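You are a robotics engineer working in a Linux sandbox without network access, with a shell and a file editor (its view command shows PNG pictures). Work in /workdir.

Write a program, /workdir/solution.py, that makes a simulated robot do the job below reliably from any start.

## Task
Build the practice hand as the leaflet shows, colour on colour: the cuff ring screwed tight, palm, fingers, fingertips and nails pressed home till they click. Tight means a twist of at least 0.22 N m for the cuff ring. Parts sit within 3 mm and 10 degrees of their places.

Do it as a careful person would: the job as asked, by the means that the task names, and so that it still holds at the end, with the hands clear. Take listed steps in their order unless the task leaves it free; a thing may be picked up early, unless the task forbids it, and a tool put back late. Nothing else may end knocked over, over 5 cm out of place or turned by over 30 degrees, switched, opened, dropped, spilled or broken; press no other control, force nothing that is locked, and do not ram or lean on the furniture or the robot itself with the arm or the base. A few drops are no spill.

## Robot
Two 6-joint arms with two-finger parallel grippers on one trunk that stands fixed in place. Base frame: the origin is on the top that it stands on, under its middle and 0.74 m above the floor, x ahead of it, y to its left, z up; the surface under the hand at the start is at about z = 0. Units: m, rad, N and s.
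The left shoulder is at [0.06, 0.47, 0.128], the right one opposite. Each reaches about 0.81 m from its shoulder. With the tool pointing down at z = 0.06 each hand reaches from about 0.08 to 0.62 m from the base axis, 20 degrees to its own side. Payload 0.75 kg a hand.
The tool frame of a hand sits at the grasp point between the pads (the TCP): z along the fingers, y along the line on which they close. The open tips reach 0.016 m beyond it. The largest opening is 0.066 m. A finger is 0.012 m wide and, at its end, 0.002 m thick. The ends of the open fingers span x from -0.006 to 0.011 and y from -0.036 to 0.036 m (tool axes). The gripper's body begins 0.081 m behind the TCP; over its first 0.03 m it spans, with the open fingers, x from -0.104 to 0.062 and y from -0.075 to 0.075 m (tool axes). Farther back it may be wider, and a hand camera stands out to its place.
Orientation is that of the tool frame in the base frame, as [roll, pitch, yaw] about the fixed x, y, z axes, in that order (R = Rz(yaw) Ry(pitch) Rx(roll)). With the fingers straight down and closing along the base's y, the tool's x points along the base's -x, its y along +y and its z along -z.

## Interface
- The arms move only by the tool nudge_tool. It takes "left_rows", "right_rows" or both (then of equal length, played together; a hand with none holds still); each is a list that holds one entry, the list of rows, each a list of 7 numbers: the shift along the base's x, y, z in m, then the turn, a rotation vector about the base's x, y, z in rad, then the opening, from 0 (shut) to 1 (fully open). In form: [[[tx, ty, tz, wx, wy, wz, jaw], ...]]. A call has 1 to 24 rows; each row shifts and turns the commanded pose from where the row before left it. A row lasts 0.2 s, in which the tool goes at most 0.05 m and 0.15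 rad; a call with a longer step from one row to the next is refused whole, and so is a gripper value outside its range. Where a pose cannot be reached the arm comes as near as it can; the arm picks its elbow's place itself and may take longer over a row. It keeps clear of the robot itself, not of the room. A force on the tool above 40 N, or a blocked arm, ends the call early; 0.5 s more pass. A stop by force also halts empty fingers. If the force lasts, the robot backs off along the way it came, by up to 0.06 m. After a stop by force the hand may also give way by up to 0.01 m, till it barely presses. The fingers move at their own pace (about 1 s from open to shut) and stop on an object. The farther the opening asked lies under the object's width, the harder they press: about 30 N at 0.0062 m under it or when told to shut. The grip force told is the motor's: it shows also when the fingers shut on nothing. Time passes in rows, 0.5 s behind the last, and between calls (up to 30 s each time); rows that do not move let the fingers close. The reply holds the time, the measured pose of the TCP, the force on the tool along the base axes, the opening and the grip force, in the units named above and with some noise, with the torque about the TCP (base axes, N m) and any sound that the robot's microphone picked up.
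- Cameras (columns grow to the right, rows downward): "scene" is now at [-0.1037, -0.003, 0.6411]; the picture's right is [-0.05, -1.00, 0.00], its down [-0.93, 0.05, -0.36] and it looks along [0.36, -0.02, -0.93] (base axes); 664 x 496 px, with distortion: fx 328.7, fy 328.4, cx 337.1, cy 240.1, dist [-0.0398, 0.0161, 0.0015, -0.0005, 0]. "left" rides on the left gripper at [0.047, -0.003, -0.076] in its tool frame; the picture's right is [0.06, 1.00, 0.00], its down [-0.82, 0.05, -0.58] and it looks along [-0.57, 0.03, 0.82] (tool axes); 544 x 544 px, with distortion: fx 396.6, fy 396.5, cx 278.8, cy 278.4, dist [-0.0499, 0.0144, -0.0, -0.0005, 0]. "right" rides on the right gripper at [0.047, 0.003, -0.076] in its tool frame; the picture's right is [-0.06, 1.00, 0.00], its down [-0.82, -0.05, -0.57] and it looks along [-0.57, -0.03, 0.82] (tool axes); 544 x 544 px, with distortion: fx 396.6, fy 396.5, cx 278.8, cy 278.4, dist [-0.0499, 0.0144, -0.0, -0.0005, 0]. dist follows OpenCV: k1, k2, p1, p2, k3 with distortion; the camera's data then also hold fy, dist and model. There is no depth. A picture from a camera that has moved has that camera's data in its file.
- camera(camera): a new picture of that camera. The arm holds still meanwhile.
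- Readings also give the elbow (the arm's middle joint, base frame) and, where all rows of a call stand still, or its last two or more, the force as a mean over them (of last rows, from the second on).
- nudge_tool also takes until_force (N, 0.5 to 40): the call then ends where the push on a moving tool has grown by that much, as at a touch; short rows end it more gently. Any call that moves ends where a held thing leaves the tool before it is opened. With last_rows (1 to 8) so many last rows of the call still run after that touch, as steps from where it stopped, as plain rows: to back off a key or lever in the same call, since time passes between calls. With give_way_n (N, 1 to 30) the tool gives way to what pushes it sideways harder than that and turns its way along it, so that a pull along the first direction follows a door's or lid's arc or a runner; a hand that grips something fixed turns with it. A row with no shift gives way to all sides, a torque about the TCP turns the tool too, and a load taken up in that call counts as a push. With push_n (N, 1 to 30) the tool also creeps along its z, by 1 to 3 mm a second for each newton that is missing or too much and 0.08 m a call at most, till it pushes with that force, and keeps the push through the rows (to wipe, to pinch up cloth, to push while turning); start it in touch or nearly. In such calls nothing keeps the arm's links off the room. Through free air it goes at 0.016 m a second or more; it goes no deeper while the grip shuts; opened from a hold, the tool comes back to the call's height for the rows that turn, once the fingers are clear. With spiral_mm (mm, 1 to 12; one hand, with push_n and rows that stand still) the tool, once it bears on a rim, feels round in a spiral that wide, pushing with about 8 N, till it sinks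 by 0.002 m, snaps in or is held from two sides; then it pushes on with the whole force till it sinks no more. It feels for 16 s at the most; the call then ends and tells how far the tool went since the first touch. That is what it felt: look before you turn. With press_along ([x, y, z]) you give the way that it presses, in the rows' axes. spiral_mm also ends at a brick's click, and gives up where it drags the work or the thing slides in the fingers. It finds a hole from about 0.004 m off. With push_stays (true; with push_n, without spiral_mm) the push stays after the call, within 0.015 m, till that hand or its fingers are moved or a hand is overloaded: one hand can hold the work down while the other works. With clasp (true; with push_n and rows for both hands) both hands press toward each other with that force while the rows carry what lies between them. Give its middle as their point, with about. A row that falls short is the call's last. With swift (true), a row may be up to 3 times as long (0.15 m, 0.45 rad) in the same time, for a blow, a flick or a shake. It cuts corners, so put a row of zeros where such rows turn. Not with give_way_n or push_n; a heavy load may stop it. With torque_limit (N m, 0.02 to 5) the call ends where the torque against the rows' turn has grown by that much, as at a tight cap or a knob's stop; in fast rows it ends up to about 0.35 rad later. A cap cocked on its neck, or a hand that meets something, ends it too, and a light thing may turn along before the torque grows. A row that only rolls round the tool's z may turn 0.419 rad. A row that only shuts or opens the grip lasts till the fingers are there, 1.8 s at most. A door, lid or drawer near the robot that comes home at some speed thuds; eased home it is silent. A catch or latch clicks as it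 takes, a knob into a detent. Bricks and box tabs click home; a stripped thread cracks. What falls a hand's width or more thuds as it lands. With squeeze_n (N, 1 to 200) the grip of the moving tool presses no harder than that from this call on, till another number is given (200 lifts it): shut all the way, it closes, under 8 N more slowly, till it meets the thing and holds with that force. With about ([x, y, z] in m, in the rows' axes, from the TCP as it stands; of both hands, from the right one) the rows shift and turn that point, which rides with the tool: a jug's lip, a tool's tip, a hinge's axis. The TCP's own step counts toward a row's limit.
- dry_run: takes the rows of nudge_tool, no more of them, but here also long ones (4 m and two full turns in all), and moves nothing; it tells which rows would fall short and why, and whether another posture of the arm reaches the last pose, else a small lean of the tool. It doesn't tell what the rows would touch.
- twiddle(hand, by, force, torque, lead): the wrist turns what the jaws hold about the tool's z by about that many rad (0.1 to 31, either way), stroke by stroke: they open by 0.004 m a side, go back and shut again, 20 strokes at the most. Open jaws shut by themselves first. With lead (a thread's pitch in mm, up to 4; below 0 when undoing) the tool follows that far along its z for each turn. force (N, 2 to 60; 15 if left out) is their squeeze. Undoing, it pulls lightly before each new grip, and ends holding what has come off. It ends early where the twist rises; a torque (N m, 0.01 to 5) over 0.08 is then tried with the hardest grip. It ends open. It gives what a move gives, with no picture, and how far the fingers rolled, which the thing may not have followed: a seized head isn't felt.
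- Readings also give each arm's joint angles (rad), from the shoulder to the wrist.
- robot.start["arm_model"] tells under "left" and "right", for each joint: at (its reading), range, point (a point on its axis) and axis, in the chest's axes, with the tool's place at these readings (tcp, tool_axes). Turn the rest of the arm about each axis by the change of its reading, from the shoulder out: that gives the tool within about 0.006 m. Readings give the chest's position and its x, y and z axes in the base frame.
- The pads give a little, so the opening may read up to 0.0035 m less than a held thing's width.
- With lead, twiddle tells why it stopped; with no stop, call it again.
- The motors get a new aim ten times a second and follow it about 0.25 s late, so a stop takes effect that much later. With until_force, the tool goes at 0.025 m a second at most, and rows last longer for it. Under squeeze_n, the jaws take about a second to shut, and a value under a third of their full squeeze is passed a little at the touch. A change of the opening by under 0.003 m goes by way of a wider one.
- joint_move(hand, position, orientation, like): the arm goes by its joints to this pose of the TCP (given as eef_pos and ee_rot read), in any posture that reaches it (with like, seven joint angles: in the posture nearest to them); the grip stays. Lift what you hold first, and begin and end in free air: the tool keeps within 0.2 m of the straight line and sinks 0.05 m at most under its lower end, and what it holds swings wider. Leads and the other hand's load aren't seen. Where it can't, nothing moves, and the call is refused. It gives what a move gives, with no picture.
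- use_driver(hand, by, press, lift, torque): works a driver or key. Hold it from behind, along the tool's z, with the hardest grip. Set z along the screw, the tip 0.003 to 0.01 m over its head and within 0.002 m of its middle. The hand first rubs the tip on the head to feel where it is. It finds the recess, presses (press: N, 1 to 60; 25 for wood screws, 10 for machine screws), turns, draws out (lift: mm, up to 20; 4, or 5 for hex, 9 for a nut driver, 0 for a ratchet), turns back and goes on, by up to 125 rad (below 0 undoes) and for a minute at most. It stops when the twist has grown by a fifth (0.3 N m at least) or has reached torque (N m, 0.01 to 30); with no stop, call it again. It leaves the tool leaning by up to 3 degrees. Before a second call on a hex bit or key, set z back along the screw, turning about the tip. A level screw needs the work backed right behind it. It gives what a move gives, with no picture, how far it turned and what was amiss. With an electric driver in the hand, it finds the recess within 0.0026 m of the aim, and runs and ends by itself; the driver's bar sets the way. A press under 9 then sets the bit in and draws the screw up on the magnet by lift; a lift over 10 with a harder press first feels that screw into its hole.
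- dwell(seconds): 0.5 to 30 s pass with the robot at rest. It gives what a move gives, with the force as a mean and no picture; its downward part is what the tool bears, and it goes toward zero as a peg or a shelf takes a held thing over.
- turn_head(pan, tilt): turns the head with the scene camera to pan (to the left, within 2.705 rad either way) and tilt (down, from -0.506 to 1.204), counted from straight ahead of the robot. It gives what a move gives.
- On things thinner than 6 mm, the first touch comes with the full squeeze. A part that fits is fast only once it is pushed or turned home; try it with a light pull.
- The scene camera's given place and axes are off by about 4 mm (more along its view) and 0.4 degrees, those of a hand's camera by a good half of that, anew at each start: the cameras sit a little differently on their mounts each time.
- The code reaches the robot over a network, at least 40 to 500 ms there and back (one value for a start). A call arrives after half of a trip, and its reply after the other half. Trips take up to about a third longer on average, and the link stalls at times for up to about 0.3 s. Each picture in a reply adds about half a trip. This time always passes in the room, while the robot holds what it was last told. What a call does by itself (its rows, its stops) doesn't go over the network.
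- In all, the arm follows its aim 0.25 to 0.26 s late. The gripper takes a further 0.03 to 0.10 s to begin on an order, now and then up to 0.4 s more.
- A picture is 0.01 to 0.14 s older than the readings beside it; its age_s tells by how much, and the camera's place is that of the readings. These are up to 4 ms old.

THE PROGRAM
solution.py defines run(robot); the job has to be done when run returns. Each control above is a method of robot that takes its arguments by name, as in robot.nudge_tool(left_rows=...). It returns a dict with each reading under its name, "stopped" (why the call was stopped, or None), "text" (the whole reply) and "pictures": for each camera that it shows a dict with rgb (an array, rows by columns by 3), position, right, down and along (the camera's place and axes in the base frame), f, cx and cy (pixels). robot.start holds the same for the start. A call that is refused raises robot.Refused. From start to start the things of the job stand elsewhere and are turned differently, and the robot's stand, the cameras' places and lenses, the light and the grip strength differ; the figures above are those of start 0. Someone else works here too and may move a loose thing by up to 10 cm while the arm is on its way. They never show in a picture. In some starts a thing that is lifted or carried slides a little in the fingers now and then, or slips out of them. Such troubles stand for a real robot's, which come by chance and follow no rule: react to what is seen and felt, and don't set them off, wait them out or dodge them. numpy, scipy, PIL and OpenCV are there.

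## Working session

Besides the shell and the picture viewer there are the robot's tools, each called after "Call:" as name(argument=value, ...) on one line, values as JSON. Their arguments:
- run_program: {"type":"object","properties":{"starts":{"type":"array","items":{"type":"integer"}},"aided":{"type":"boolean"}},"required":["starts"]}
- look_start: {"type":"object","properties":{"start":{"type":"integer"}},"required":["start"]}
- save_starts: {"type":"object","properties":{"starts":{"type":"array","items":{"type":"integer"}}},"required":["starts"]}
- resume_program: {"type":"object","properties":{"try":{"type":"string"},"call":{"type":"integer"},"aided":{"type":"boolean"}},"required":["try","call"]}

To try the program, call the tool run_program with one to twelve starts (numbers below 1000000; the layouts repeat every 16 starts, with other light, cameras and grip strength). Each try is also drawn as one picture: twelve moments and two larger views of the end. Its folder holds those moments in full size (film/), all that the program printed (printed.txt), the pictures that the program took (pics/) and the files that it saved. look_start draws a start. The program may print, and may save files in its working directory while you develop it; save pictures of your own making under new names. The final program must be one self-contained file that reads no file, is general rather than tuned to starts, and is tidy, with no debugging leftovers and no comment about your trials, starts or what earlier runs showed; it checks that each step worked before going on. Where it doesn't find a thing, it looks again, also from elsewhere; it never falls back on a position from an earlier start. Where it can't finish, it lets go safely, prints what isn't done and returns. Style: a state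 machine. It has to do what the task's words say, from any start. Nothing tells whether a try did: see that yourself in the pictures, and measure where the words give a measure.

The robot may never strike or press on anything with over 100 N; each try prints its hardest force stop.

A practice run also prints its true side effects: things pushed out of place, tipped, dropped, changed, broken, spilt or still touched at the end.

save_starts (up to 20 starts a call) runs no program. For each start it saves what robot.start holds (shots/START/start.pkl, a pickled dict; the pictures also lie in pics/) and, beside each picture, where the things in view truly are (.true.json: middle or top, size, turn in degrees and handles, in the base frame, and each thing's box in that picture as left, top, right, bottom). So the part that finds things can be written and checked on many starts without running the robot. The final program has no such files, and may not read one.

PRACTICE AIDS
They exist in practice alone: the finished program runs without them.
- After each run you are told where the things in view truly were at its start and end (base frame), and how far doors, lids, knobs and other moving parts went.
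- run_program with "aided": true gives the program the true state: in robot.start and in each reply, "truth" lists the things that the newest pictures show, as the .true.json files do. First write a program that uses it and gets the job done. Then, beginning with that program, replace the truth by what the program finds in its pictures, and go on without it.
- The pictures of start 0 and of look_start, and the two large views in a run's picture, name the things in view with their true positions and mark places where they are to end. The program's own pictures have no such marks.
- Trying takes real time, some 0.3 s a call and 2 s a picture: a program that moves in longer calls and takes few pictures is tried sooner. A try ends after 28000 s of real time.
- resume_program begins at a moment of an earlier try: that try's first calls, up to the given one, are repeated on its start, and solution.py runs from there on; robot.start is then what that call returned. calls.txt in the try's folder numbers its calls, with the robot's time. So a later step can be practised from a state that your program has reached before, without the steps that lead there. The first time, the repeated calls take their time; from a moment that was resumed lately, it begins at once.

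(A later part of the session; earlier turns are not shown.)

```bash
cd /workdir && cat src/e_world.py src/j_survey.py src/i_move.py
```

```text
# ---------------------------------------------------------------- what is where

# Spreads of a pose: three of its place, three of its turn.
STANDING = np.array([0.006, 0.006, 0.0002, 0.15 * DEG, 0.15 * DEG, 4 * DEG])
LYING = np.array([0.006, 0.006, 0.0012, 5 * DEG, 5 * DEG, 5 * DEG])
SEATED = np.array([0.0002, 0.0002, 0.0002, 0.3 * DEG, 0.3 * DEG, 1.5 * DEG])
UNCLICKED = np.array([0.0004, 0.0004, 0.0015, 2 * DEG, 2 * DEG, 2 * DEG])
CAMERA_ERROR = np.array([0.0001] * 3 + [0.05 * DEG] * 3)
GOOD_MATCH = 0.5
CLEAR_JAWS = 0.82
STEPS = [["wrist"], ["ring"], ["palm"]] + [[f"{colour} {kind}" for colour in COLOURS] for kind in ("finger", "tip", "nail")]
PARTS = [name for step in STEPS for name in step]
CLICKING = PARTS[2:]


@lru_cache(None)
def shape_of(name, covered=()):
    colour, _, kind = name.rpartition(" ")
    if kind == "leaflet":
        return leaflet_shape()
    if kind == "board":
        return board_shape(colour == "nail")
    if colour:
        return dict(finger=finger_shape, tip=tip_shape, nail=nail_shape)[kind](colour, covered)
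    return dict(base=base_shape, wrist=wrist_shape, ring=ring_shape, palm=palm_shape)[kind](covered)


def seat_of(name):
    """The part that this one goes on, and its pose there."""
    colour, _, kind = name.rpartition(" ")
    if kind == "wrist":
        return "base", pose([0, 0, DIM["base"][3] * MM])
    if kind == "ring":
        return "base", pose([0, 0, 0.019])
    if kind == "palm":
        return "wrist", pose(np.array([-0.65, 0, DIM["wrist"][8] + 0.25]) * MM)
    if kind == "finger":
        x, z, _ = DIM[colour + " stub"]
        return "palm", pose(np.array([x, 0, z + 0.2]) * MM)
    if kind == "tip":
        x, z = DIM[colour + " finger"][2:]
        return colour + " finger", pose(np.array([x, 0, z]) * MM)
    _, _, z, _, _, y = DIM[colour + " tip"]
    return colour + " tip", pose(np.array([0, -y, z]) * MM)


def with_bearers(name):
    """The part and those under it, as far as they click."""
    return [name] + with_bearers(seat_of(name)[0]) if name in CLICKING else []


def slot_of(k):
    """The pose of a nail in one of the board's slots."""
    pitch, row, top = DIM["nail board"]
    return pose(np.array([(k - 2) * pitch, row, top]) * MM)


class Thing(Body):
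    def __init__(self, name, T=None, on=None):
        super().__init__(shape_of(name), T, on)
        self.name = name
        self.colour, _, self.kind = name.rpartition(" ")

    @staticmethod
    def sway():
        return np.eye(6)

    @property
    def least_match(self):
        """The jaws shade what they hold, and a board has few clear edges."""
        return 0.42 if isinstance(self.on, Arm) else dict(board=0.33, wrist=0.38, base=0.6).get(self.kind, GOOD_MATCH)

    def shows(self, view, bodies):
        """Whether the last fit has found it. The gloss on a nail blurs its edges, so there its colour counts too."""
        hue = 0.4 * coverage(view, bodies, self, PAINT[self.colour]) if self.kind == "nail" else 0
        return self.seen >= 8 and self.match + hue >= self.least_match


class Head:
    """The scene camera. T is its true pose, as far as the things found with the hands' cameras tell."""

    def __init__(self, robot):
        self.robot, self.T = robot, camera_pose(robot.start["pictures"]["scene"])

    @property
    def place(self):
        return self.T

    def picture(self):
        return View(self.robot.camera(camera="scene")["pictures"]["scene"], self, np.eye(4))


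class World:
    """The things found so far. The arms also keep clear of strangers (posts where something stands that is not
    known yet) and of ghosts (the places on the hand of parts that have gone missing from there)."""

    def __init__(self, robot):
        self.robot, self.belief, self.ears, self.things, self.strangers = robot, Belief(), Ears(), {}, []
        self.arms, self.head = [Arm(robot, side, self.belief, self.ears) for side in ("left", "right")], Head(robot)
        self.table, self.base_home, self.ghosts = None, None, {}

    def __getitem__(self, name):
        return self.things[name]

    def put(self, name, T, spread, on=None):
        thing = self.things.setdefault(name, Thing(name))
        thing.T, thing.on = T, on
        self.ghosts.pop(name, None)
        self.belief.reset(thing, spread)
        self.dress()
        return thing

    def forget(self, thing):
        self.ghosts.update({other.name: blocks_of(other.shape, other.place) for other in self.riders(thing)
                            if thing.name in PARTS and self.is_seated(thing.name)})
        for other in self.riders(thing):
            del self.things[other.name]
            self.belief.drop(other)
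        self.dress()

    def riders(self, thing):
        """The thing and all that is on it."""
        return [other for other in self.things.values() if thing in other.chain()]

    def dress(self):
        """Leaves out of each shape the pegs and tabs that are hidden in another thing."""
        for thing in self.things.values():
            hidden = [other.name for other in self.things.values() if other.on is thing]
            hidden += ["tab"] * (thing.kind == "nail" and isinstance(thing.on, Thing))
            thing.shape = shape_of(thing.name, tuple(hidden))

    def is_seated(self, name):
        return name in self.things and getattr(self[name].on, "name", None) == seat_of(name)[0]

    @property
    def clicks_owed(self):
        """How many of the parts that have been put on are not clicked home, by what was heard."""
        return sum(map(self.is_seated, CLICKING)) - self.ears.holding

    def is_fast(self, thing):
        """Whether the thing is part of the hand and nothing of that has been heard to come loose."""
        return thing.name in PARTS and self.is_seated(thing.name) and self.is_seated("palm") and self.clicks_owed <= 0

    def find_jaws(self, arm, view):
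        """Measures where the camera sits between the jaws, if the picture shows them clearly.
        Their inner edges mislead, so many guesses are tried."""
        jaws, fits, prior = arm.jaws, [], covariance([1e-6] * 6 + [0.004] * 6)
        jaws.mute = False
        for guess in product((-3, 0, 3), (-3, 0, 3), (-8, -4, 0, 4, 8)):
            jaws.T = pose(arm.eye[:3, :3] @ guess * MM)
            fit(view, [jaws], [arm, jaws], prior, (12, 9, 6, 4, 3, 2), [arm.T, np.eye(4)])
            fits.append((jaws.match, jaws.T))
        match, T = max(fits, key=lambda found: found[0])
        if match > CLEAR_JAWS:
            view.eye = arm.eye = inv(T) @ arm.eye
            arm.eye_found = True
        jaws.T, jaws.mute = np.eye(4), True

    def in_sight(self, view, farthest=0.45):
        seen = []
        for thing in self.things.values():
            x = carry(inv(view.T), thing.middle)
            radius = norm(thing.shape.high - thing.shape.low) / 2
            if np.abs(x[:2]).max() < radius + 0.72 * x[2] + 0.02 and norm(x) < farthest + radius:
                seen.append(thing)
        return seen

    def backdrop(self, view, leave_out=()):
        """What the view shows, as bodies that only hide others."""
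        bodies = [thing for thing in self.in_sight(view) if thing not in leave_out] + [view.carrier.jaws]
        for body in bodies:
            body.mute = True
        return bodies

    def look(self, view, subjects=(), alone=False):
        """Learns from a hand's picture, or alone from the subjects and what is joined to them.
        False, with nothing learnt, if a subject does not show as it should."""
        arm, bodies, roots = view.carrier, self.backdrop(view), [subject.chain()[-1] for subject in subjects]
        things = [thing for thing in bodies[:-1] if not alone or thing.chain()[-1] in roots]
        if any(subject not in things for subject in subjects):
            return False
        loose = list(dict.fromkeys([arm] + [link for thing in things for link in thing.chain()]))
        G = self.belief.map(loose)
        prior = G @ self.belief.P @ G.T + covariance(np.r_[CAMERA_ERROR, np.full(len(G) - 6, 1e-5)])
        starts = [thing.T for thing in loose]
        for subject in subjects:
            subject.mute = False
        left = line_up(view, bodies, loose, prior, subjects)
        reach = min(2.5 * max((blur(view, loose, left, subject) for subject in subjects), default=0), 24)
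        if reach > 9:
            _, left = fit(view, bodies, loose, prior, (reach, 0.7 * reach, 0.5 * reach), starts)
        for thing in things:
            in_other_hand = isinstance(thing.chain()[-1], Arm) and thing.chain()[-1] is not arm
            thing.mute = thing not in subjects and (
                thing.kind == "leaflet" or in_other_hand or blur(view, loose, left, thing) > 7)
        fit(view, bodies, loose, prior, (8, 5, 3), starts)
        for thing in things:
            thing.mute = thing not in subjects and thing.match < GOOD_MATCH
        step, posterior = fit(view, bodies, loose, prior, (2.5, 2), starts)
        shows = [subject.shows(view, bodies) for subject in subjects]
        for thing, T in zip(loose, starts):
            thing.T = T
        if not all(shows):
            return False
        self.belief.learn(G, prior, step, posterior)
        return True

    def doubt(self, thing, other):
        """The things that carry these two, their covariance, and how the one's origin moves against the other."""
        loose = list(dict.fromkeys(thing.chain() + other.chain()))
        G = self.belief.map(loose)
        moved = np.array([[(t in thing.chain()) - (t in other.chain())] for t in loose])
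        return G, G @ self.belief.P @ G.T + 1e-12 * np.eye(len(G)), sway_of(loose, thing.place[None, :3, 3], moved)[0]

    def touch(self, thing, other, error, spread):
        """Learns from a touch that the thing is lower against the other than thought, by so much."""
        G, prior, J = self.doubt(thing, other)
        gain = prior @ J[2] / (J[2] @ prior @ J[2] + spread ** 2)
        self.belief.learn(G, prior, -gain * error, prior - np.outer(gain, J[2] @ prior))


def pixel_sway(view, loose, thing, point):
    """How a point of the thing moves in the picture as the loose things do."""
    uv = view.project(np.r_[[point], point + 1e-4 * np.eye(3)])
    moved = np.array([[(other in thing.chain()) - (k == 0)] for k, other in enumerate(loose)])
    return (uv[1:] - uv[0]).T / 1e-4 @ sway_of(loose, point[None], moved)[0, :3]


def widest(J, prior):
    return np.sqrt(np.linalg.eigvalsh(J @ prior @ J.T)[-1])


def blur(view, loose, prior, thing):
    """By how many pixels the ends of the thing may be off."""
    ends = carry(thing.place, thing.shape.middle + np.outer((-0.4, 0.4), thing.shape.high - thing.shape.low))
    return max(widest(pixel_sway(view, loose, thing, end), prior) for end in ends)


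def line_up(view, bodies, loose, prior, subjects):
    """A first, coarse step: each subject that may be far off is slid onto its colours. Gives the doubt left."""
    starts, step = [thing.T for thing in loose], np.zeros(len(prior))
    for subject in subjects:
        J = pixel_sway(view, loose, subject, subject.middle)
        if widest(J, prior) > 3.5:
            shift, score = slide(view, bodies, [subject], int(min(3 * widest(J, prior) + 4, 90)))
            if score > 0.35:
                gain = prior @ J.T @ np.linalg.inv(J @ prior @ J.T + 2.0 ** 2 * np.eye(2))
                step, prior = step + gain @ shift, prior - gain @ J @ prior
                for k, thing in enumerate(loose):
                    thing.T = nudged(starts[k], step[6 * k:6 * k + 6])
    return prior
# ---------------------------------------------------------------- surveying the table

SURE = 0.75             # the score from which a part counts as recognised
ROUGHLY = np.array([0.011, 0.011, 0.0002, 0.15 * DEG, 0.15 * DEG, 3 * DEG])
IN_SLOT = np.array([0.0003, 0.0003, 0.0002, 1.5 * DEG, 1 * DEG, 2 * DEG])


def laid(T, z):
    """T stood upright at this height."""
    return pose([T[0, 3], T[1, 3], z], rot_z(heading(T[:3, 0])))


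def resting_spread(T):
    return STANDING if tilt_of(T) < 0.2 else LYING


class Survey:
    """The scene camera shows where something stands; a hand's camera then tells what it is."""

    def __init__(self, world):
        self.world, self.glances = world, []

    def missing(self, but=()):
        return [name for name in PARTS if name not in self.world.things and kind_of(name) not in but]

    def glance(self, point, distance, shun=(), **options):
        """A close look, from another side than the last looks at that spot."""
        before = [bearing for spot, bearing in self.glances if norm(spot - point) < 0.025][-2:]
        view = look_at(self.world, point, distance, shun=[*before, *shun], **options)
        self.glances.append((point, heading(view.T[:3, 2])))
        return view

    def overview(self):
        """The scene camera's picture, with the arms out of its way."""
        for arm in sorted(self.world.arms, key=lambda arm: -abs(arm.T[1, 3])):
            park(self.world, arm)
        return self.world.head.picture()

    def run(self, doubted=()):
        """Things may be moved meanwhile, so it goes on till a new overview shows nothing new."""
        if self.world.table is None:
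            self.lay_out()
        for again in range(4):
            scene = self.overview()
            if self.check(scene, () if again else doubted) and not self.missing():
                break
            self.find_nails()
            self.follow_up(lambda: self.blobs(scene))
            if again == 1:
                self.search_hand()
            if again == 2:
                self.sweep()
        self.blobs(scene)

    def lay_out(self):
        """Finds the boards, the leaflet and the base. Both arms then agree with the scene camera on the base."""
        world = self.world
        seen = self.place_boards(self.overview(), ROUGHLY)
        found = self.find_base(seen)
        scene = self.overview()
        if not found or norm(self.slabs(scene)["base"][:3, 3] - seen[:3, 3]) > 0.007:
            world.forget(world["base"])
            for arm in world.arms:
                arm.unlearn()
            raise Trouble("the base is not where the scene camera showed it")
        world.head.T = shifted(world.head.T, world["base"].place[:3, 3] - seen[:3, 3])
        self.place_boards(scene, STANDING)
        slots = carry(world["nail board"].place, [slot_of(k)[:3, 3] for k in range(5)])
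        self.follow_up(lambda: [blob for blob in self.blobs(scene) if blob.size > 0.04
                                or norm(slots - blob.point).min() > 0.03], ("nail",))
        self.align(scene)
        self.find_nails()

    def place_boards(self, scene, spread):
        T, score = find_leaflet(scene)
        if score > 0.5:
            self.world.put("leaflet", T, spread)
        slabs = self.slabs(scene)
        for name in ("nail board", "finger board"):
            self.world.put(name, slabs[name], spread)
        self.blobs(scene)
        return slabs["base"]

    def slabs(self, scene):
        first, second, base = (T for T, _ in find_slabs(scene, self.world))
        return dict(zip(("nail board", "finger board", "base"), (*tell_boards(scene, (first, second)), base)))

    def align(self, scene):
        """Corrects the scene camera by the things now known, and notes how far the table surely reaches."""
        world = self.world
        bodies = [Body(thing.shape, thing.place) for thing in world.things.values() if thing.name in PARTS + ["base"]]
        fit(scene, bodies, [world.head], covariance([0.005] * 3 + [0.5 * DEG] * 3), (5, 4, 3, 2, 2))
        self.place_boards(scene, STANDING / 2)
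        corners = [point for thing in world.things.values() for point in carry(thing.place, thing.shape.points)
                   if point[2] < 0.015] + [arm.shoulder + (0.1, 0, 0) for arm in world.arms]
        world.table = cv2.convexHull(np.array(corners, np.float32)[:, :2].copy())

    def check(self, scene, doubted):
        """Looks again at whatever does not seem to be where it was. True if nothing has moved."""
        world, slabs, calm = self.world, self.slabs(scene), True
        moved = [name for name, T in slabs.items() if norm(T[:3, 3] - world[name].place[:3, 3]) > 0.012]
        for name in set(moved) - {"base"}:
            world.put(name, slabs[name], ROUGHLY)
        self.blobs(scene)
        if ("base" in moved or world["base"] in doubted) and not self.confirm(world["base"]):
            if not self.find_base(pose(slabs["base"][:3, 3], world["base"].place[:3, :3])):
                raise Trouble("the base is not to be seen")
            return False
        things = list(world.things.values())
        drawing, colourful = Drawing(scene, things), traits(scene.rgb)[1] > 0.16
        owner = np.where(np.isin(drawing.stuff, (WHITE, ANY)), -1, drawing.body)[drawing.ranks]
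        for k, thing in enumerate(things):
            faded = (owner == k).sum() > 20 and colourful[owner == k].mean() < 0.4
            if thing.name in PARTS and thing in world.things.values() and not world.is_fast(thing):
                if (faded or thing in doubted) and not self.confirm(thing):
                    world.forget(thing)
                    calm = False
        return calm

    def confirm(self, thing):
        """Whether a close look shows the thing at about its place."""
        world = self.world
        for _ in range(3):
            view = self.glance(thing.middle, viewing_distance(thing), leave_out=world.riders(thing))
            world.belief.loosen(thing.chain()[-1], STANDING / 2)
            if thing.on is world["nail board"] and not world.look(view, [thing.on]):
                continue
            if recheck(world, view, thing, STANDING)[0] and (thing.kind == "nail" or thing.match > thing.least_match + 0.08):
                return True
        return False

    def find_base(self, T):
        world = self.world
        found = self.find_turn(world.put("base", T, ROUGHLY * (1, 1, 1, 1, 1, 4)), [[arm] for arm in world.arms], 0)
        world.base_home = world["base"].place[:3, 3]
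        return found

    def find_turn(self, thing, arms=(), agreed=1):
        """Looks at an upright thing from one side after another, till two looks agree on how it is turned."""
        world = self.world
        for chosen in [*arms] + [world.arms] * 4:
            try:
                view = self.glance(thing.middle, viewing_distance(thing), arms=chosen, leave_out=world.riders(thing))
            except Unreachable:
                continue
            world.belief.loosen(thing, STANDING * (0.2, 0.2, 0, 0, 0, 2))
            shows, as_thought = recheck(world, view, thing, STANDING)
            agreed = shows * (agreed * as_thought + 1)
            if agreed == 2:
                return True
        return False

    def blobs(self, view):
        """The colourful patches that nothing known explains. Until they are known they are kept clear of."""
        world = self.world
        blobs = find_blobs(view, [thing for thing in world.things.values() if thing.name in PARTS + ["leaflet"]])
        known = Obstacles([post(0, 0, 0.01, 0, 0.01)] + [block for thing in world.things.values() if thing.name in PARTS
                                                        for block in blocks_of(thing.shape, thing.place)])
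        world.strangers = [post(*blob.point[:2], *((0.025, 0, 0.06) if blob.length < 0.075 else (0.07, 0, 0.115)))
                           for blob in blobs if self.missing() or known.room(blob.point[None, None], 0, 0.05)[0] > 0.03]
        return blobs

    def follow_up(self, blobs_now, but=()):
        """Examines the blobs, the nearest first and each at most twice, till no part is missing."""
        examined = []
        while self.missing(but):
            def effort(blob):
                tries = sum(norm(point - blob.point) < 0.015 for point in examined)
                return tries + min(norm(blob.point - arm.T[:3, 3]) + 0.3 * is_parked(arm) for arm in self.world.arms)

            blob = min(blobs_now(), key=effort, default=None)
            if blob is None or effort(blob) >= 2:
                return
            examined.append(blob.point)
            try:
                self.examine(blob)
            except Unreachable:
                continue

    def examine(self, seen):
        world = self.world
        view = self.glance(seen.point + UP * 0.25 * max(seen.length - 0.05, 0), np.clip(2.2 * seen.length, 0.15, 0.24))
        world.look(view)
        around = world.backdrop(view)
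        blobs = [blob for blob in find_blobs(view, [body for body in around if body.shape.stuff[0] != DARK])
                 if norm(blob.point - seen.point) < 0.04 + blob.size]
        for blob in sorted(blobs, key=lambda blob: norm(blob.point - seen.point) - blob.size)[:2]:
            guess = recognise(world, view, around, blob, self.missing())
            if guess and guess.score > SURE and self.note(view, guess):
                return

    def note(self, view, guess):
        world, upright = self.world, tilt_of(guess.T) < 0.2
        T = laid(guess.T, ground_under(world, guess.T[:3, 3])) if upright else guess.T
        grounds = [ground_under(world, T[:3, 3] + 0.015 * level(a)) for a in SPINS]
        thing = world.put(guess.name, T, resting_spread(T) + np.eye(6)[2] * 0.6 * np.ptp(grounds))
        if not recheck(world, view, thing, resting_spread(T))[0]:
            world.forget(thing)
            return False
        if upright and thing.kind == "tip":
            self.find_turn(thing)
        return True

    def find_nails(self):
        """Looks which nail stands in each slot of the board."""
        world, board = self.world, self.world["nail board"]
        for k in [2, 1, 0, 3, 4] * 2:
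            names = [name for name in self.missing() if kind_of(name) == "nail"]
            if not names or any(norm(nail.T[:3, 3] - slot_of(k)[:3, 3]) < 0.01 for nail in world.riders(board)):
                continue
            point, along = carry(board.place @ slot_of(k), (0, 0, 0.015)), heading(board.place[:3, 0])
            view = self.glance(point, 0.15, shun=(along, along + np.pi))
            around, best = world.backdrop(view), (0.9 * SURE, None, None)
            for name in names:
                for T in slot_of(k) @ pose(turn=rot_z(np.array([0, np.pi]))):
                    nail = Body(shape_of(name, ("tab",)), board.place @ T)
                    shift, _ = slide(view, around + [nail], [nail], 60)
                    moved = shifted(nail.T, view.on_plane(view.project(point) + shift, point[2])[0] - point)
                    guess = try_poses(view, around, name, [moved], nail.shape)[0]
                    score = guess.score - (norm(guess.T[:3, 3] - nail.T[:3, 3]) / 0.04) ** 2
                    best = max(best, (score, name, T), key=lambda entry: entry[0])
            if best[1]:
                nail = world.put(best[1], best[2], IN_SLOT, board)
                world.belief.loosen(board, STANDING / 3)
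                if not world.look(view, [nail]):
                    world.forget(nail)

    def search_hand(self):
        """Looks whether a missing part sits at its place on the hand after all."""
        world = self.world
        for name in self.missing():
            parent, T = seat_of(name)
            if all(map(world.is_seated, earlier_than(name))):
                ghosts, thing = dict(world.ghosts), world.put(name, T, UNCLICKED, world[parent])
                if not self.confirm(thing):
                    world.forget(thing)
                    world.ghosts = ghosts

    def sweep(self):
        """Searches with the hands' cameras where the scene camera does not see."""
        world = self.world
        for y in (0.0, -0.16, -0.32, 0.16, 0.32):
            for x in (0.1, 0.24, 0.38):
                if not self.missing():
                    return
                try:
                    view = self.glance(np.array([x, y, 0.0]), 0.27)
                except Unreachable:
                    continue
                known = [body for body in world.backdrop(view) if body.shape.stuff[0] != DARK]
                blobs = [blob for blob in find_blobs(view, known) if norm(blob.point[:2] - (x, y)) < 0.14]
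                self.follow_up(lambda: blobs)


def viewing_distance(thing):
    return np.clip(2.2 * (thing.shape.high - thing.shape.low).max(), 0.14, 0.22)
# ---------------------------------------------------------------- getting about

SIGHT = np.array([-0.44, 0.0, 0.9])         # a line of sight between the open jaws, in the tool's frame


def travel(world, arm, goal, jaw=None):
    """Takes the arm round everything to these joint readings."""
    if leeway(goal) < -0.05:
        raise Unreachable(f"the {arm.side} arm does not reach there")
    width = arm.width if jaw is None else max(arm.width, jaw * OPENING)
    for _ in range(3):
        path = Space(world, arm, load=arm.held, at_once=True).route(arm.q, goal, width)
        if path is None:
            raise Unreachable(f"the {arm.side} arm finds no free way")
        arm.follow([q for q in path for _ in range(2)][:-1], jaw=jaw, pace=0.75)
        if np.abs(arm.q - goal).max() < 2.5 * DEG:
            return
        arm.sync()
    raise Trouble(f"the {arm.side} arm does not get where it should")


def is_parked(arm):
    return np.abs(arm.q - PARKED).max() < 0.1


def park(world, arm):
    if not is_parked(arm):
        travel(world, arm, PARKED)


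def withdraw(world, arm):
    """Opens the jaws a little and takes them back from whatever they are at."""
    if is_parked(arm):
        return
    arm.relax()
    arm.grip(loosened(arm.width))
    ways = [back_off(arm.T, 0.04), shifted(arm.T, 0.04 * UP), shifted(arm.T, -0.04 * arm.T[:3, 2])]
    strain = Space(world, arm, at_once=True).strain([np.array(ways)], [arm.width])
    if strain.min() < np.inf:
        arm.go(ways[strain.argmin()], pace=0.4)


def take_turn(world, arm):
    """One arm works at a time."""
    for other in world.arms:
        if other is not arm:
            park(world, other)


def viewpoint(world, point, distance, arms, shun=(), leave_out=()):
    """An arm and its joint readings for a clear look at the point, not from the bearings to be shunned."""
    bearing, lean, far = (a.ravel() for a in np.meshgrid(BEARINGS[::2], np.array([0, 10, 22, 35]) * DEG,
                                                         distance * np.array([1, 1.2, 1.5])))
    turn, best = leaning(bearing, lean), (np.inf, None, None)
    for arm in arms:
        space = Space(world, arm)
        eye = point - far[:, None] * (turn @ SIGHT)
        T = pose(eye - turn @ arm.eye[:3, 3], turn)
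        q = arm.joints_at(T)
        cost = (space.strain([T, shifted(T, -0.015 * UP)], [OPENING]) + 3 * np.abs(lean - 10 * DEG)
                + 5 * (far / distance - 1) + 0.8 * np.nan_to_num(sweep(q, arm.q)) + 1.5 * is_parked(arm))
        ray = np.linspace(np.broadcast_to(point, eye.shape), eye, 12, axis=1)[:, 2:]
        cost += 3 * (Space(world, arm, leave_out).room(ray, 0.012) < 0)
        for seen in shun:
            cost += 4 * np.clip(1 - np.abs(wrap(bearing - seen)) / (100 * DEG), 0, 1)
        if cost.min() < best[0]:
            best = cost.min(), arm, q[cost.argmin()]
    if best[1] is None:
        raise Unreachable("no arm can look there")
    return best[1:]


def look_at(world, point, distance, arms=None, shun=(), leave_out=()):
    shun = list(shun)
    for _ in range(3):
        arm, q = viewpoint(world, point, distance, arms or world.arms, shun, leave_out)
        try:
            take_turn(world, arm)
            travel(world, arm, q, jaw=1.0)
        except Unreachable:
            shun.append(heading((arm.pose_at(q) @ arm.eye)[:3, 2]))
            continue
        view = arm.picture()
        if not arm.eye_found:
            world.find_jaws(arm, view)
        return view
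    raise Unreachable("no arm can look there")
```

Call:
run_program(starts=[2000,2001,2002,2003,2004,2005,2006,2007,2008,2009], aided=false)

```text
start 2000: the program ran to its end; ended at 1256 s after 715 calls; force stops 0; side effects: none; picture: runs/052_start2000/film.png
truly, at the start (base frame, m): practice hand base middle [0.161, -0.006, 0.019], turned 76.0 degrees; wrist piece middle [0.105, 0.125, 0.025], turned 120.0 degrees; cuff ring middle [0.31, -0.044, 0.008], turned 93.0 degrees; palm piece middle [0.065, -0.289, 0.055], turned -166.0 degrees; red-banded finger middle [0.054, 0.218, 0.019], turned 170.0 degrees; red-banded fingertip middle [0.148, 0.193, 0.018], turned -58.0 degrees; red nail tip middle [0.229, -0.234, 0.03], turned -88.0 degrees; yellow-banded finger middle [0.263, 0.134, 0.035], turned 67.0 degrees; yellow-banded fingertip middle [0.199, 0.234, 0.03], turned -155.0 degrees; yellow nail tip middle [0.232, -0.33, 0.03], turned -88.0 degrees; green-banded finger middle [0.35, 0.019, 0.027], turned 103.0 degrees; green-banded fingertip middle [0.348, 0.207, 0.022], turned 138.0 degrees; green nail tip middle [0.228, -0.186, 0.03], turned -88.0 degrees; blue-banded finger middle [0.373, 0.389, 0.026], turned 104.0 degrees; blue-banded fingertip middle [0.351, 0.058, 0.021], turned 96.0 degrees; blue nail tip middle [0.226, -0.138, 0.03], turned -88.0 degrees
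truly, at the end (base frame, m): practice hand base middle [0.163, -0.003, 0.019], turned 14.0 degrees; wrist piece middle [0.163, -0.003, 0.05], turned 14.0 degrees; cuff ring middle [0.163, -0.003, 0.026], turned -45.0 degrees; palm piece middle [0.147, -0.006, 0.117], turned 14.0 degrees; red-banded finger middle [0.097, -0.02, 0.131], turned 14.0 degrees; red-banded fingertip middle [0.094, -0.02, 0.159], turned 14.0 degrees; red nail tip middle [0.095, -0.027, 0.172], turned 14.0 degrees; yellow-banded finger middle [0.128, -0.012, 0.183], turned 14.0 degrees; yellow-banded fingertip middle [0.125, -0.012, 0.219], turned 14.0 degrees; yellow nail tip middle [0.128, -0.018, 0.236], turned 15.0 degrees; green-banded finger middle [0.152, -0.006, 0.189], turned 14.0 degrees; green-banded fingertip middle [0.152, -0.006, 0.229], turned 10.0 degrees; green nail tip middle [0.153, -0.012, 0.248], turned 10.0 degrees; blue-banded finger middle [0.177, 0.001, 0.184], turned 14.0 degrees; blue-banded fingertip middle [0.178, 0.001, 0.221], turned 13.0 degrees; blue nail tip middle [0.179, -0.005, 0.238], turned 13.0 degrees
The hand is built.

start 2001: the program ran to its end; ended at 1092 s after 830 calls; force stops 0; side effects: none; picture: runs/052_start2001/film.png
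truly, at the start (base frame, m): practice hand base middle [0.25, 0.002, 0.019], turned -44.0 degrees; wrist piece middle [0.019, 0.181, 0.025], turned 35.0 degrees; cuff ring middle [0.078, -0.312, 0.008], turned -67.0 degrees; palm piece middle [0.351, -0.262, 0.055], turned -95.0 degrees; red-banded finger middle [0.37, 0.191, 0.019], turned -16.0 degrees; red-banded fingertip middle [0.165, 0.119, 0.018], turned -79.0 degrees; red nail tip middle [0.162, -0.278, 0.03], turned -93.0 degrees; yellow-banded finger middle [0.06, 0.295, 0.025], turned 18.0 degrees; yellow-banded fingertip middle [0.365, -0.074, 0.02], turned 157.0 degrees; yellow nail tip middle [0.157, -0.374, 0.03], turned -93.0 degrees; green-banded finger middle [0.089, 0.23, 0.027], turned 77.0 degrees; green-banded fingertip middle [0.33, 0.389, 0.022], turned 131.0 degrees; green nail tip middle [0.165, -0.23, 0.03], turned -93.0 degrees; blue-banded finger middle [0.362, 0.3, 0.026], turned 88.0 degrees; blue-banded fingertip middle [0.102, 0.03, 0.021], turned 52.0 degrees; blue nail tip middle [0.168, -0.182, 0.03], turned -93.0 degrees
truly, at the end (base frame, m): practice hand base middle [0.251, 0.002, 0.019], turned 63.0 degrees; wrist piece middle [0.251, 0.002, 0.05], turned 63.0 degrees; cuff ring middle [0.251, 0.002, 0.026], turned 107.0 degrees; palm piece middle [0.242, -0.011, 0.117], turned 63.0 degrees; red-banded finger middle [0.22, -0.058, 0.131], turned 63.0 degrees; red-banded fingertip middle [0.218, -0.061, 0.159], turned 62.0 degrees; red nail tip middle [0.225, -0.063, 0.173], turned 64.0 degrees; yellow-banded finger middle [0.234, -0.03, 0.183], turned 63.0 degrees; yellow-banded fingertip middle [0.233, -0.032, 0.219], turned 63.0 degrees; yellow nail tip middle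 [0.238, -0.034, 0.235], turned 65.0 degrees; green-banded finger middle [0.246, -0.007, 0.189], turned 63.0 degrees; green-banded fingertip middle [0.245, -0.008, 0.229], turned 63.0 degrees; green nail tip middle [0.251, -0.011, 0.247], turned 64.0 degrees; blue-banded finger middle [0.257, 0.015, 0.184], turned 63.0 degrees; blue-banded fingertip middle [0.258, 0.016, 0.221], turned 62.0 degrees; blue nail tip middle [0.263, 0.014, 0.237], turned 64.0 degrees
The hand is built.

start 2002: the program ran to its end; ended at 1584 s after 924 calls; force stops 0; side effects: none; picture: runs/052_start2002/film.png
truly, at the start (base frame, m): practice hand base middle [0.128, 0.052, 0.019], turned 1.0 degrees; wrist piece middle [0.248, 0.138, 0.025], turned 176.0 degrees; cuff ring middle [0.342, 0.307, 0.008], turned -101.0 degrees; palm piece middle [0.01, 0.251, 0.055], turned 69.0 degrees; red-banded finger middle [0.231, -0.282, 0.019], turned 123.0 degrees; red-banded fingertip middle [0.262, -0.235, 0.018], turned 112.0 degrees; red nail tip middle [0.165, 0.259, 0.03], turned 87.0 degrees; yellow-banded finger middle [0.096, -0.228, 0.035], turned -65.0 degrees; yellow-banded fingertip middle [0.014, -0.135, 0.02], turned 50.0 degrees; yellow nail tip middle [0.169, 0.355, 0.03], turned 87.0 degrees; green-banded finger middle [0.029, 0.109, 0.027], turned 41.0 degrees; green-banded fingertip middle [0.169, -0.037, 0.022], turned -103.0 degrees; green nail tip middle [0.162, 0.211, 0.03], turned 87.0 degrees; blue-banded finger middle [0.266, 0.069, 0.026], turned 66.0 degrees; blue-banded fingertip middle [0.251, -0.114, 0.021], turned -71.0 degrees; blue nail tip middle [0.16, 0.164, 0.03], turned 87.0 degrees
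truly, at the end (base frame, m): practice hand base middle [0.128, 0.051, 0.019], turned 17.0 degrees; wrist piece middle [0.128, 0.051, 0.05], turned 18.0 degrees; cuff ring middle [0.128, 0.051, 0.026], turned -18.0 degrees; palm piece middle [0.113, 0.048, 0.117], turned 18.0 degrees; red-banded finger middle [0.063, 0.03, 0.131], turned 18.0 degrees; red-banded fingertip middle [0.061, 0.029, 0.159], turned 18.0 degrees; red nail tip middle [0.063, 0.023, 0.172], turned 18.0 degrees; yellow-banded finger middle [0.094, 0.04, 0.183], turned 18.0 degrees; yellow-banded fingertip middle [0.092, 0.039, 0.219], turned 18.0 degrees; yellow nail tip middle [0.093, 0.034, 0.234], turned 16.0 degrees; green-banded finger middle [0.118, 0.048, 0.189], turned 18.0 degrees; green-banded fingertip middle [0.117, 0.048, 0.229], turned 15.0 degrees; green nail tip middle [0.118, 0.042, 0.246], turned 14.0 degrees; blue-banded finger middle [0.142, 0.056, 0.184], turned 18.0 degrees; blue-banded fingertip middle [0.143, 0.056, 0.221], turned 15.0 degrees; blue nail tip middle [0.144, 0.05, 0.238], turned 14.0 degrees
the palm: the palm is not where it was
the palm: the palm is not where it was
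The hand is built.

start 2003: the program ran to its end; ended at 1177 s after 775 calls; force stops 0; side effects: none; picture: runs/052_start2003/film.png
truly, at the start (base frame, m): practice hand base middle [0.272, 0.008, 0.019], turned -141.0 degrees; wrist piece middle [0.145, 0.127, 0.025], turned 6.0 degrees; cuff ring middle [0.156, -0.235, 0.008], turned 127.0 degrees; palm piece middle [0.228, -0.476, 0.055], turned 117.0 degrees; red-banded finger middle [0.469, 0.326, 0.019], turned -142.0 degrees; red-banded fingertip middle [0.354, 0.22, 0.018], turned 85.0 degrees; red nail tip middle [0.229, -0.23, 0.03], turned -90.0 degrees; yellow-banded finger middle [0.018, 0.294, 0.025], turned -117.0 degrees; yellow-banded fingertip middle [-0.004, 0.186, 0.02], turned 48.0 degrees; yellow nail tip middle [0.23, -0.326, 0.03], turned -90.0 degrees; green-banded finger middle [0.339, 0.259, 0.009], turned 83.0 degrees; green-banded fingertip middle [0.105, 0.256, 0.022], turned 88.0 degrees; green nail tip middle [0.23, -0.182, 0.03], turned -90.0 degrees; blue-banded finger middle [0.362, 0.408, 0.026], turned -139.0 degrees; blue-banded fingertip middle [0.283, 0.421, 0.021], turned -31.0 degrees; blue nail tip middle [0.23, -0.134, 0.03], turned -90.0 degrees
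truly, at the end (base frame, m): practice hand base middle [0.187, -0.009, 0.019], turned -20.0 degrees; wrist piece middle [0.187, -0.009, 0.05], turned -20.0 degrees; cuff ring middle [0.187, -0.009, 0.026], turned 118.0 degrees; palm piece middle [0.173, -0.003, 0.117], turned -20.0 degrees; red-banded finger middle [0.123, 0.014, 0.131], turned -20.0 degrees; red-banded fingertip middle [0.12, 0.014, 0.159], turned -20.0 degrees; red nail tip middle [0.117, 0.008, 0.172], turned -21.0 degrees; yellow-banded finger middle [0.153, 0.003, 0.183], turned -20.0 degrees; yellow-banded fingertip middle [0.151, 0.004, 0.219], turned -20.0 degrees; yellow nail tip middle [0.15, -0.002, 0.234], turned -18.0 degrees; green-banded finger middle [0.177, -0.006, 0.189], turned -20.0 degrees; green-banded fingertip middle [0.176, -0.005, 0.229], turned -20.0 degrees; green nail tip middle [0.175, -0.012, 0.247], turned -18.0 degrees; blue-banded finger middle [0.201, -0.014, 0.184], turned -20.0 degrees; blue-banded fingertip middle [0.202, -0.014, 0.221], turned -18.0 degrees; blue nail tip middle [0.201, -0.02, 0.237], turned -16.0 degrees
the base: the base is not where it was
the blue nail: the right arm was stopped: stopped in row 2 (right hand): the held thing left the tool; the commanded pose is now the measured one
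The hand is built.

start 2004: the program ran to its end; ended at 1047 s after 712 calls; force stops 0; side effects: none; picture: runs/052_start2004/film.png
truly, at the start (base frame, m): practice hand base middle [0.225, -0.026, 0.019], turned 4.0 degrees; wrist piece middle [0.056, 0.197, 0.025], turned 24.0 degrees; cuff ring middle [0.03, -0.125, 0.008], turned -166.0 degrees; palm piece middle [0.36, -0.161, 0.055], turned 85.0 degrees; red-banded finger middle [0.37, 0.229, 0.019], turned -7.0 degrees; red-banded fingertip middle [0.291, 0.223, 0.028], turned -101.0 degrees; red nail tip middle [0.216, -0.295, 0.03], turned -89.0 degrees; yellow-banded finger middle [0.162, 0.073, 0.025], turned -55.0 degrees; yellow-banded fingertip middle [0.083, 0.291, 0.02], turned -168.0 degrees; yellow nail tip middle [0.218, -0.391, 0.03], turned -89.0 degrees; green-banded finger middle [0.279, 0.09, 0.027], turned 35.0 degrees; green-banded fingertip middle [0.373, 0.073, 0.022], turned -144.0 degrees; green nail tip middle [0.216, -0.247, 0.03], turned -89.0 degrees; blue-banded finger middle [0.352, -0.071, 0.026], turned 156.0 degrees; blue-banded fingertip middle [0.323, 0.316, 0.008], turned -80.0 degrees; blue nail tip middle [0.215, -0.199, 0.03], turned -89.0 degrees
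truly, at the end (base frame, m): practice hand base middle [0.226, -0.027, 0.019], turned -31.0 degrees; wrist piece middle [0.227, -0.027, 0.05], turned -31.0 degrees; cuff ring middle [0.226, -0.027, 0.026], turned 166.0 degrees; palm piece middle [0.214, -0.018, 0.117], turned -31.0 degrees; red-banded finger middle [0.168, 0.008, 0.131], turned -31.0 degrees; red-banded fingertip middle [0.166, 0.01, 0.159], turned -31.0 degrees; red nail tip middle [0.162, 0.004, 0.172], turned -30.0 degrees; yellow-banded finger middle [0.196, -0.008, 0.183], turned -31.0 degrees; yellow-banded fingertip middle [0.194, -0.007, 0.219], turned -32.0 degrees; yellow nail tip middle [0.191, -0.012, 0.235], turned -30.0 degrees; green-banded finger middle [0.217, -0.021, 0.189], turned -31.0 degrees; green-banded fingertip middle [0.217, -0.021, 0.229], turned -32.0 degrees; green nail tip middle [0.213, -0.026, 0.247], turned -33.0 degrees; blue-banded finger middle [0.239, -0.034, 0.184], turned -31.0 degrees; blue-banded fingertip middle [0.24, -0.035, 0.221], turned -31.0 degrees; blue nail tip middle [0.237, -0.04, 0.237], turned -30.0 degrees
The hand is built.

start 2005: the program ran to its end; ended at 1111 s after 747 calls; force stops 0; side effects: none; picture: runs/052_start2005/film.png
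truly, at the start (base frame, m): practice hand base middle [0.136, 0.022, 0.019], turned 178.0 degrees; wrist piece middle [0.053, -0.121, 0.025], turned 52.0 degrees; cuff ring middle [0.026, -0.284, 0.008], turned -57.0 degrees; palm piece middle [0.336, -0.271, 0.055], turned -82.0 degrees; red-banded finger middle [0.108, 0.216, 0.019], turned -59.0 degrees; red-banded fingertip middle [0.286, -0.074, 0.018], turned -18.0 degrees; red nail tip middle [0.187, -0.235, 0.03], turned -90.0 degrees; yellow-banded finger middle [0.382, 0.058, 0.025], turned 143.0 degrees; yellow-banded fingertip middle [0.376, 0.213, 0.02], turned 166.0 degrees; yellow nail tip middle [0.187, -0.331, 0.03], turned -90.0 degrees; green-banded finger middle [0.179, 0.418, 0.027], turned -124.0 degrees; green-banded fingertip middle [0.257, 0.198, 0.032], turned -41.0 degrees; green nail tip middle [0.187, -0.187, 0.03], turned -90.0 degrees; blue-banded finger middle [0.127, -0.08, 0.026], turned -23.0 degrees; blue-banded fingertip middle [0.193, 0.151, 0.03], turned 141.0 degrees; blue nail tip middle [0.187, -0.139, 0.03], turned -90.0 degrees
truly, at the end (base frame, m): practice hand base middle [0.136, 0.021, 0.019], turned 36.0 degrees; wrist piece middle [0.136, 0.021, 0.05], turned 36.0 degrees; cuff ring middle [0.136, 0.021, 0.026], turned -80.0 degrees; palm piece middle [0.122, 0.013, 0.117], turned 36.0 degrees; red-banded finger middle [0.081, -0.019, 0.131], turned 36.0 degrees; red-banded fingertip middle [0.079, -0.021, 0.159], turned 36.0 degrees; red nail tip middle [0.083, -0.025, 0.172], turned 36.0 degrees; yellow-banded finger middle [0.107, 0.0, 0.183], turned 36.0 degrees; yellow-banded fingertip middle [0.105, -0.001, 0.219], turned 36.0 degrees; yellow nail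 tip middle [0.108, -0.006, 0.234], turned 38.0 degrees; green-banded finger middle [0.127, 0.015, 0.189], turned 37.0 degrees; green-banded fingertip middle [0.127, 0.015, 0.229], turned 37.0 degrees; green nail tip middle [0.13, 0.01, 0.246], turned 37.0 degrees; blue-banded finger middle [0.147, 0.03, 0.184], turned 36.0 degrees; blue-banded fingertip middle [0.148, 0.031, 0.221], turned 37.0 degrees; blue nail tip middle [0.152, 0.026, 0.238], turned 36.0 degrees
The hand is built.

start 2006: the program ran to its end; ended at 1263 s after 741 calls; force stops 0; side effects: none; picture: runs/052_start2006/film.png
truly, at the start (base frame, m): practice hand base middle [0.197, 0.04, 0.019], turned -90.0 degrees; wrist piece middle [0.014, 0.193, 0.025], turned -1.0 degrees; cuff ring middle [0.096, 0.151, 0.008], turned -80.0 degrees; palm piece middle [0.133, -0.238, 0.055], turned -86.0 degrees; red-banded finger middle [0.115, 0.228, 0.019], turned 162.0 degrees; red-banded fingertip middle [0.329, 0.003, 0.018], turned 134.0 degrees; red nail tip middle [0.248, -0.211, 0.03], turned -75.0 degrees; yellow-banded finger middle [0.319, 0.206, 0.035], turned 55.0 degrees; yellow-banded fingertip middle [0.306, 0.465, 0.02], turned -65.0 degrees; yellow nail tip middle [0.273, -0.304, 0.03], turned -75.0 degrees; green-banded finger middle [0.274, 0.158, 0.037], turned 179.0 degrees; green-banded fingertip middle [0.383, 0.465, 0.022], turned 41.0 degrees; green nail tip middle [0.236, -0.165, 0.03], turned -75.0 degrees; blue-banded finger middle [0.296, 0.252, 0.036], turned 39.0 degrees; blue-banded fingertip middle [0.317, 0.097, 0.021], turned -8.0 degrees; blue nail tip middle [0.224, -0.118, 0.03], turned -75.0 degrees
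truly, at the end (base frame, m): practice hand base middle [0.196, 0.042, 0.019], turned 40.0 degrees; wrist piece middle [0.196, 0.042, 0.05], turned 40.0 degrees; cuff ring middle [0.196, 0.042, 0.026], turned -89.0 degrees; palm piece middle [0.183, 0.033, 0.117], turned 40.0 degrees; red-banded finger middle [0.144, -0.002, 0.131], turned 41.0 degrees; red-banded fingertip middle [0.142, -0.004, 0.159], turned 42.0 degrees; red nail tip middle [0.146, -0.009, 0.172], turned 42.0 degrees; yellow-banded finger middle [0.168, 0.018, 0.183], turned 40.0 degrees; yellow-banded fingertip middle [0.166, 0.017, 0.219], turned 40.0 degrees; yellow nail tip middle [0.171, 0.013, 0.234], turned 44.0 degrees; green-banded finger middle [0.188, 0.035, 0.189], turned 41.0 degrees; green-banded fingertip middle [0.187, 0.034, 0.229], turned 40.0 degrees; green nail tip middle [0.191, 0.029, 0.246], turned 38.0 degrees; blue-banded finger middle [0.207, 0.051, 0.184], turned 40.0 degrees; blue-banded fingertip middle [0.208, 0.052, 0.221], turned 41.0 degrees; blue nail tip middle [0.211, 0.047, 0.237], turned 39.0 degrees
The hand is built.

start 2007: the program ran to its end; ended at 1183 s after 726 calls; force stops 0; side effects: none; picture: runs/052_start2007/film.png
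truly, at the start (base frame, m): practice hand base middle [0.17, 0.015, 0.019], turned -103.0 degrees; wrist piece middle [0.089, 0.23, 0.025], turned -47.0 degrees; cuff ring middle [0.077, -0.324, 0.008], turned -176.0 degrees; palm piece middle [0.384, -0.288, 0.065], turned -103.0 degrees; red-banded finger middle [0.386, 0.089, 0.019], turned -110.0 degrees; red-banded fingertip middle [0.402, 0.192, 0.018], turned -19.0 degrees; red nail tip middle [0.301, -0.268, 0.03], turned -80.0 degrees; yellow-banded finger middle [0.088, 0.15, 0.025], turned 56.0 degrees; yellow-banded fingertip middle [0.031, -0.069, 0.02], turned 37.0 degrees; yellow nail tip middle [0.319, -0.362, 0.03], turned -80.0 degrees; green-banded finger middle [0.057, 0.335, 0.027], turned 59.0 degrees; green-banded fingertip middle [0.33, 0.106, 0.022], turned 163.0 degrees; green nail tip middle [0.293, -0.221, 0.03], turned -80.0 degrees; blue-banded finger middle [0.283, -0.02, 0.026], turned -26.0 degrees; blue-banded fingertip middle [0.37, -0.039, 0.021], turned 165.0 degrees; blue nail tip middle [0.285, -0.173, 0.03], turned -80.0 degrees
truly, at the end (base frame, m): practice hand base middle [0.165, 0.014, 0.019], turned 24.0 degrees; wrist piece middle [0.165, 0.014, 0.05], turned 24.0 degrees; cuff ring middle [0.165, 0.014, 0.026], turned -54.0 degrees; palm piece middle [0.15, 0.009, 0.117], turned 24.0 degrees; red-banded finger middle [0.103, -0.013, 0.131], turned 24.0 degrees; red-banded fingertip middle [0.1, -0.014, 0.159], turned 24.0 degrees; red nail tip middle [0.104, -0.02, 0.173], turned 25.0 degrees; yellow-banded finger middle [0.132, 0.0, 0.183], turned 24.0 degrees; yellow-banded fingertip middle [0.13, -0.001, 0.219], turned 23.0 degrees; yellow nail tip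 middle [0.133, -0.006, 0.234], turned 25.0 degrees; green-banded finger middle [0.155, 0.01, 0.189], turned 24.0 degrees; green-banded fingertip middle [0.155, 0.01, 0.229], turned 24.0 degrees; green nail tip middle [0.157, 0.004, 0.247], turned 23.0 degrees; blue-banded finger middle [0.178, 0.02, 0.184], turned 24.0 degrees; blue-banded fingertip middle [0.179, 0.02, 0.221], turned 23.0 degrees; blue nail tip middle [0.181, 0.015, 0.237], turned 22.0 degrees
The hand is built.

start 2008: the program ran to its end; ended at 952 s after 694 calls; force stops 0; side effects: none; picture: runs/052_start2008/film.png
truly, at the start (base frame, m): practice hand base middle [0.211, 0.017, 0.019], turned 8.0 degrees; wrist piece middle [0.059, 0.199, 0.025], turned -80.0 degrees; cuff ring middle [0.075, -0.132, 0.008], turned -136.0 degrees; palm piece middle [0.331, -0.139, 0.055], turned -2.0 degrees; red-banded finger middle [0.119, 0.254, 0.019], turned -90.0 degrees; red-banded fingertip middle [0.189, 0.464, 0.018], turned 10.0 degrees; red nail tip middle [0.236, -0.224, 0.03], turned -57.0 degrees; yellow-banded finger middle [0.318, 0.435, 0.025], turned 70.0 degrees; yellow-banded fingertip middle [0.162, 0.347, 0.02], turned -74.0 degrees; yellow nail tip middle [0.289, -0.304, 0.03], turned -57.0 degrees; green-banded finger middle [0.353, 0.049, 0.027], turned 158.0 degrees; green-banded fingertip middle [0.263, 0.289, 0.032], turned -130.0 degrees; green nail tip middle [0.209, -0.184, 0.03], turned -57.0 degrees; blue-banded finger middle [0.257, 0.126, 0.026], turned 134.0 degrees; blue-banded fingertip middle [0.098, 0.026, 0.021], turned 69.0 degrees; blue nail tip middle [0.183, -0.144, 0.03], turned -57.0 degrees
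truly, at the end (base frame, m): practice hand base middle [0.211, 0.016, 0.019], turned 40.0 degrees; wrist piece middle [0.211, 0.016, 0.05], turned 40.0 degrees; cuff ring middle [0.211, 0.016, 0.026], turned 148.0 degrees; palm piece middle [0.199, 0.007, 0.117], turned 40.0 degrees; red-banded finger middle [0.159, -0.028, 0.131], turned 40.0 degrees; red-banded fingertip middle [0.157, -0.03, 0.159], turned 41.0 degrees; red nail tip middle [0.161, -0.034, 0.173], turned 42.0 degrees; yellow-banded finger middle [0.184, -0.007, 0.183], turned 40.0 degrees; yellow-banded fingertip middle [0.182, -0.009, 0.219], turned 39.0 degrees; yellow nail tip middle [0.185, -0.014, 0.234], turned 41.0 degrees; green-banded finger middle [0.203, 0.009, 0.189], turned 40.0 degrees; green-banded fingertip middle [0.203, 0.009, 0.229], turned 39.0 degrees; green nail tip middle [0.206, 0.004, 0.246], turned 39.0 degrees; blue-banded finger middle [0.222, 0.025, 0.184], turned 40.0 degrees; blue-banded fingertip middle [0.223, 0.026, 0.221], turned 39.0 degrees; blue nail tip middle [0.227, 0.022, 0.237], turned 40.0 degrees
The hand is built.

start 2009: the program ran to its end; ended at 1015 s after 726 calls; force stops 0; side effects: none; picture: runs/052_start2009/film.png
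truly, at the start (base frame, m): practice hand base middle [0.195, -0.003, 0.019], turned 180.0 degrees; wrist piece middle [0.34, -0.045, 0.025], turned -81.0 degrees; cuff ring middle [0.091, -0.22, 0.008], turned -178.0 degrees; palm piece middle [0.321, -0.241, 0.055], turned 39.0 degrees; red-banded finger middle [0.358, 0.074, 0.019], turned 80.0 degrees; red-banded fingertip middle [0.437, 0.331, 0.018], turned -159.0 degrees; red nail tip middle [0.203, -0.23, 0.03], turned -81.0 degrees; yellow-banded finger middle [0.325, 0.234, 0.025], turned -90.0 degrees; yellow-banded fingertip middle [0.335, 0.392, 0.02], turned -135.0 degrees; yellow nail tip middle [0.217, -0.325, 0.03], turned -81.0 degrees; green-banded finger middle [0.003, 0.111, 0.027], turned -86.0 degrees; green-banded fingertip middle [0.153, 0.129, 0.022], turned -80.0 degrees; green nail tip middle [0.196, -0.183, 0.03], turned -81.0 degrees; blue-banded finger middle [0.127, 0.288, 0.026], turned 88.0 degrees; blue-banded fingertip middle [0.215, 0.357, 0.03], turned 145.0 degrees; blue nail tip middle [0.189, -0.135, 0.03], turned -81.0 degrees
truly, at the end (base frame, m): practice hand base middle [0.198, -0.005, 0.019], turned 11.0 degrees; wrist piece middle [0.198, -0.004, 0.05], turned 11.0 degrees; cuff ring middle [0.198, -0.005, 0.026], turned 66.0 degrees; palm piece middle [0.183, -0.006, 0.117], turned 11.0 degrees; red-banded finger middle [0.131, -0.018, 0.131], turned 11.0 degrees; red-banded fingertip middle [0.129, -0.018, 0.159], turned 11.0 degrees; red nail tip middle [0.13, -0.024, 0.172], turned 11.0 degrees; yellow-banded finger middle [0.163, -0.011, 0.183], turned 11.0 degrees; yellow-banded fingertip middle [0.161, -0.012, 0.219], turned 10.0 degrees; yellow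 nail tip middle [0.163, -0.017, 0.235], turned 12.0 degrees; green-banded finger middle [0.188, -0.006, 0.189], turned 11.0 degrees; green-banded fingertip middle [0.187, -0.007, 0.229], turned 12.0 degrees; green nail tip middle [0.188, -0.012, 0.246], turned 11.0 degrees; blue-banded finger middle [0.212, -0.002, 0.184], turned 11.0 degrees; blue-banded fingertip middle [0.214, -0.001, 0.221], turned 11.0 degrees; blue nail tip middle [0.214, -0.007, 0.237], turned 11.0 degrees
The hand is built.
```

```bash
cd /workdir && cp solution.py old/solution_final_052.py && ls runs/052_start2000 runs/052_start2000/film; ls runs/052_start2000/pics | tail -4; head -5 runs/052_start2000/calls.txt | cut -c1-250; tail -5 runs/052_start2000/calls.txt | cut -c1-250; cat tt.py | head -50; cat runs/052_start2003/printed.txt | cut -c1-300
```

```text
runs/052_start2000:
calls.txt
film
film.png
pics
printed.txt
solution.py

runs/052_start2000/film:
00_0s.png
01_38s.png
02_86s.png
03_125s.png
04_194s.png
05_289s.png
06_404s.png
07_564s.png
08_777s.png
09_921s.png
10_1080s.png
11_1256s.png
753_right.json
753_right.png
762_right.json
762_right.png
1 0.3 s camera
2 2.4 s joint_move
3 2.8 s camera
4 4.9 s joint_move
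5 6.7 s nudge_tool
711 1246.0 s camera
712 1247.5 s nudge_tool
713 1249.1 s nudge_tool
714 1250.7 s nudge_tool
715 1255.6 s nudge_tool
"""tt.py RUNGLOB: true seating errors logged at let_go"""
import glob,re,sys,numpy as np
R={}
for g in sys.argv[1:]:
  for f in sorted(glob.glob(f'/workdir/runs/{g}/log.txt')):
    last={}
    for l in open(f):
        m=re.search(r'TRUE (.*?) \[(.*?)\] tilt (\S+)',l)
        if m: last[m[1]]=[float(x) for x in m[2].split(',')]+[float(m[3])]
    for n,v in last.items():
        if np.abs(v[:3]).max()<8: R.setdefault(n.split()[-1],[]).append((f.split('/')[-2],n,v))
for k,L in R.items():
    V=np.array([x[2] for x in L]); print(k,len(L),'rms',np.sqrt((V**2).mean(0)).round(1),'max',np.abs(V).max(0))
    if k!='ring': print('   ',[(a,n,v[3]) for a,n,v in L if abs(v[3])>3 or np.abs(v[:3]).max()>2])
the base: the base is not where it was
the blue nail: the right arm was stopped: stopped in row 2 (right hand): the held thing left the tool; the commanded pose is now the measured one
The hand is built.
```

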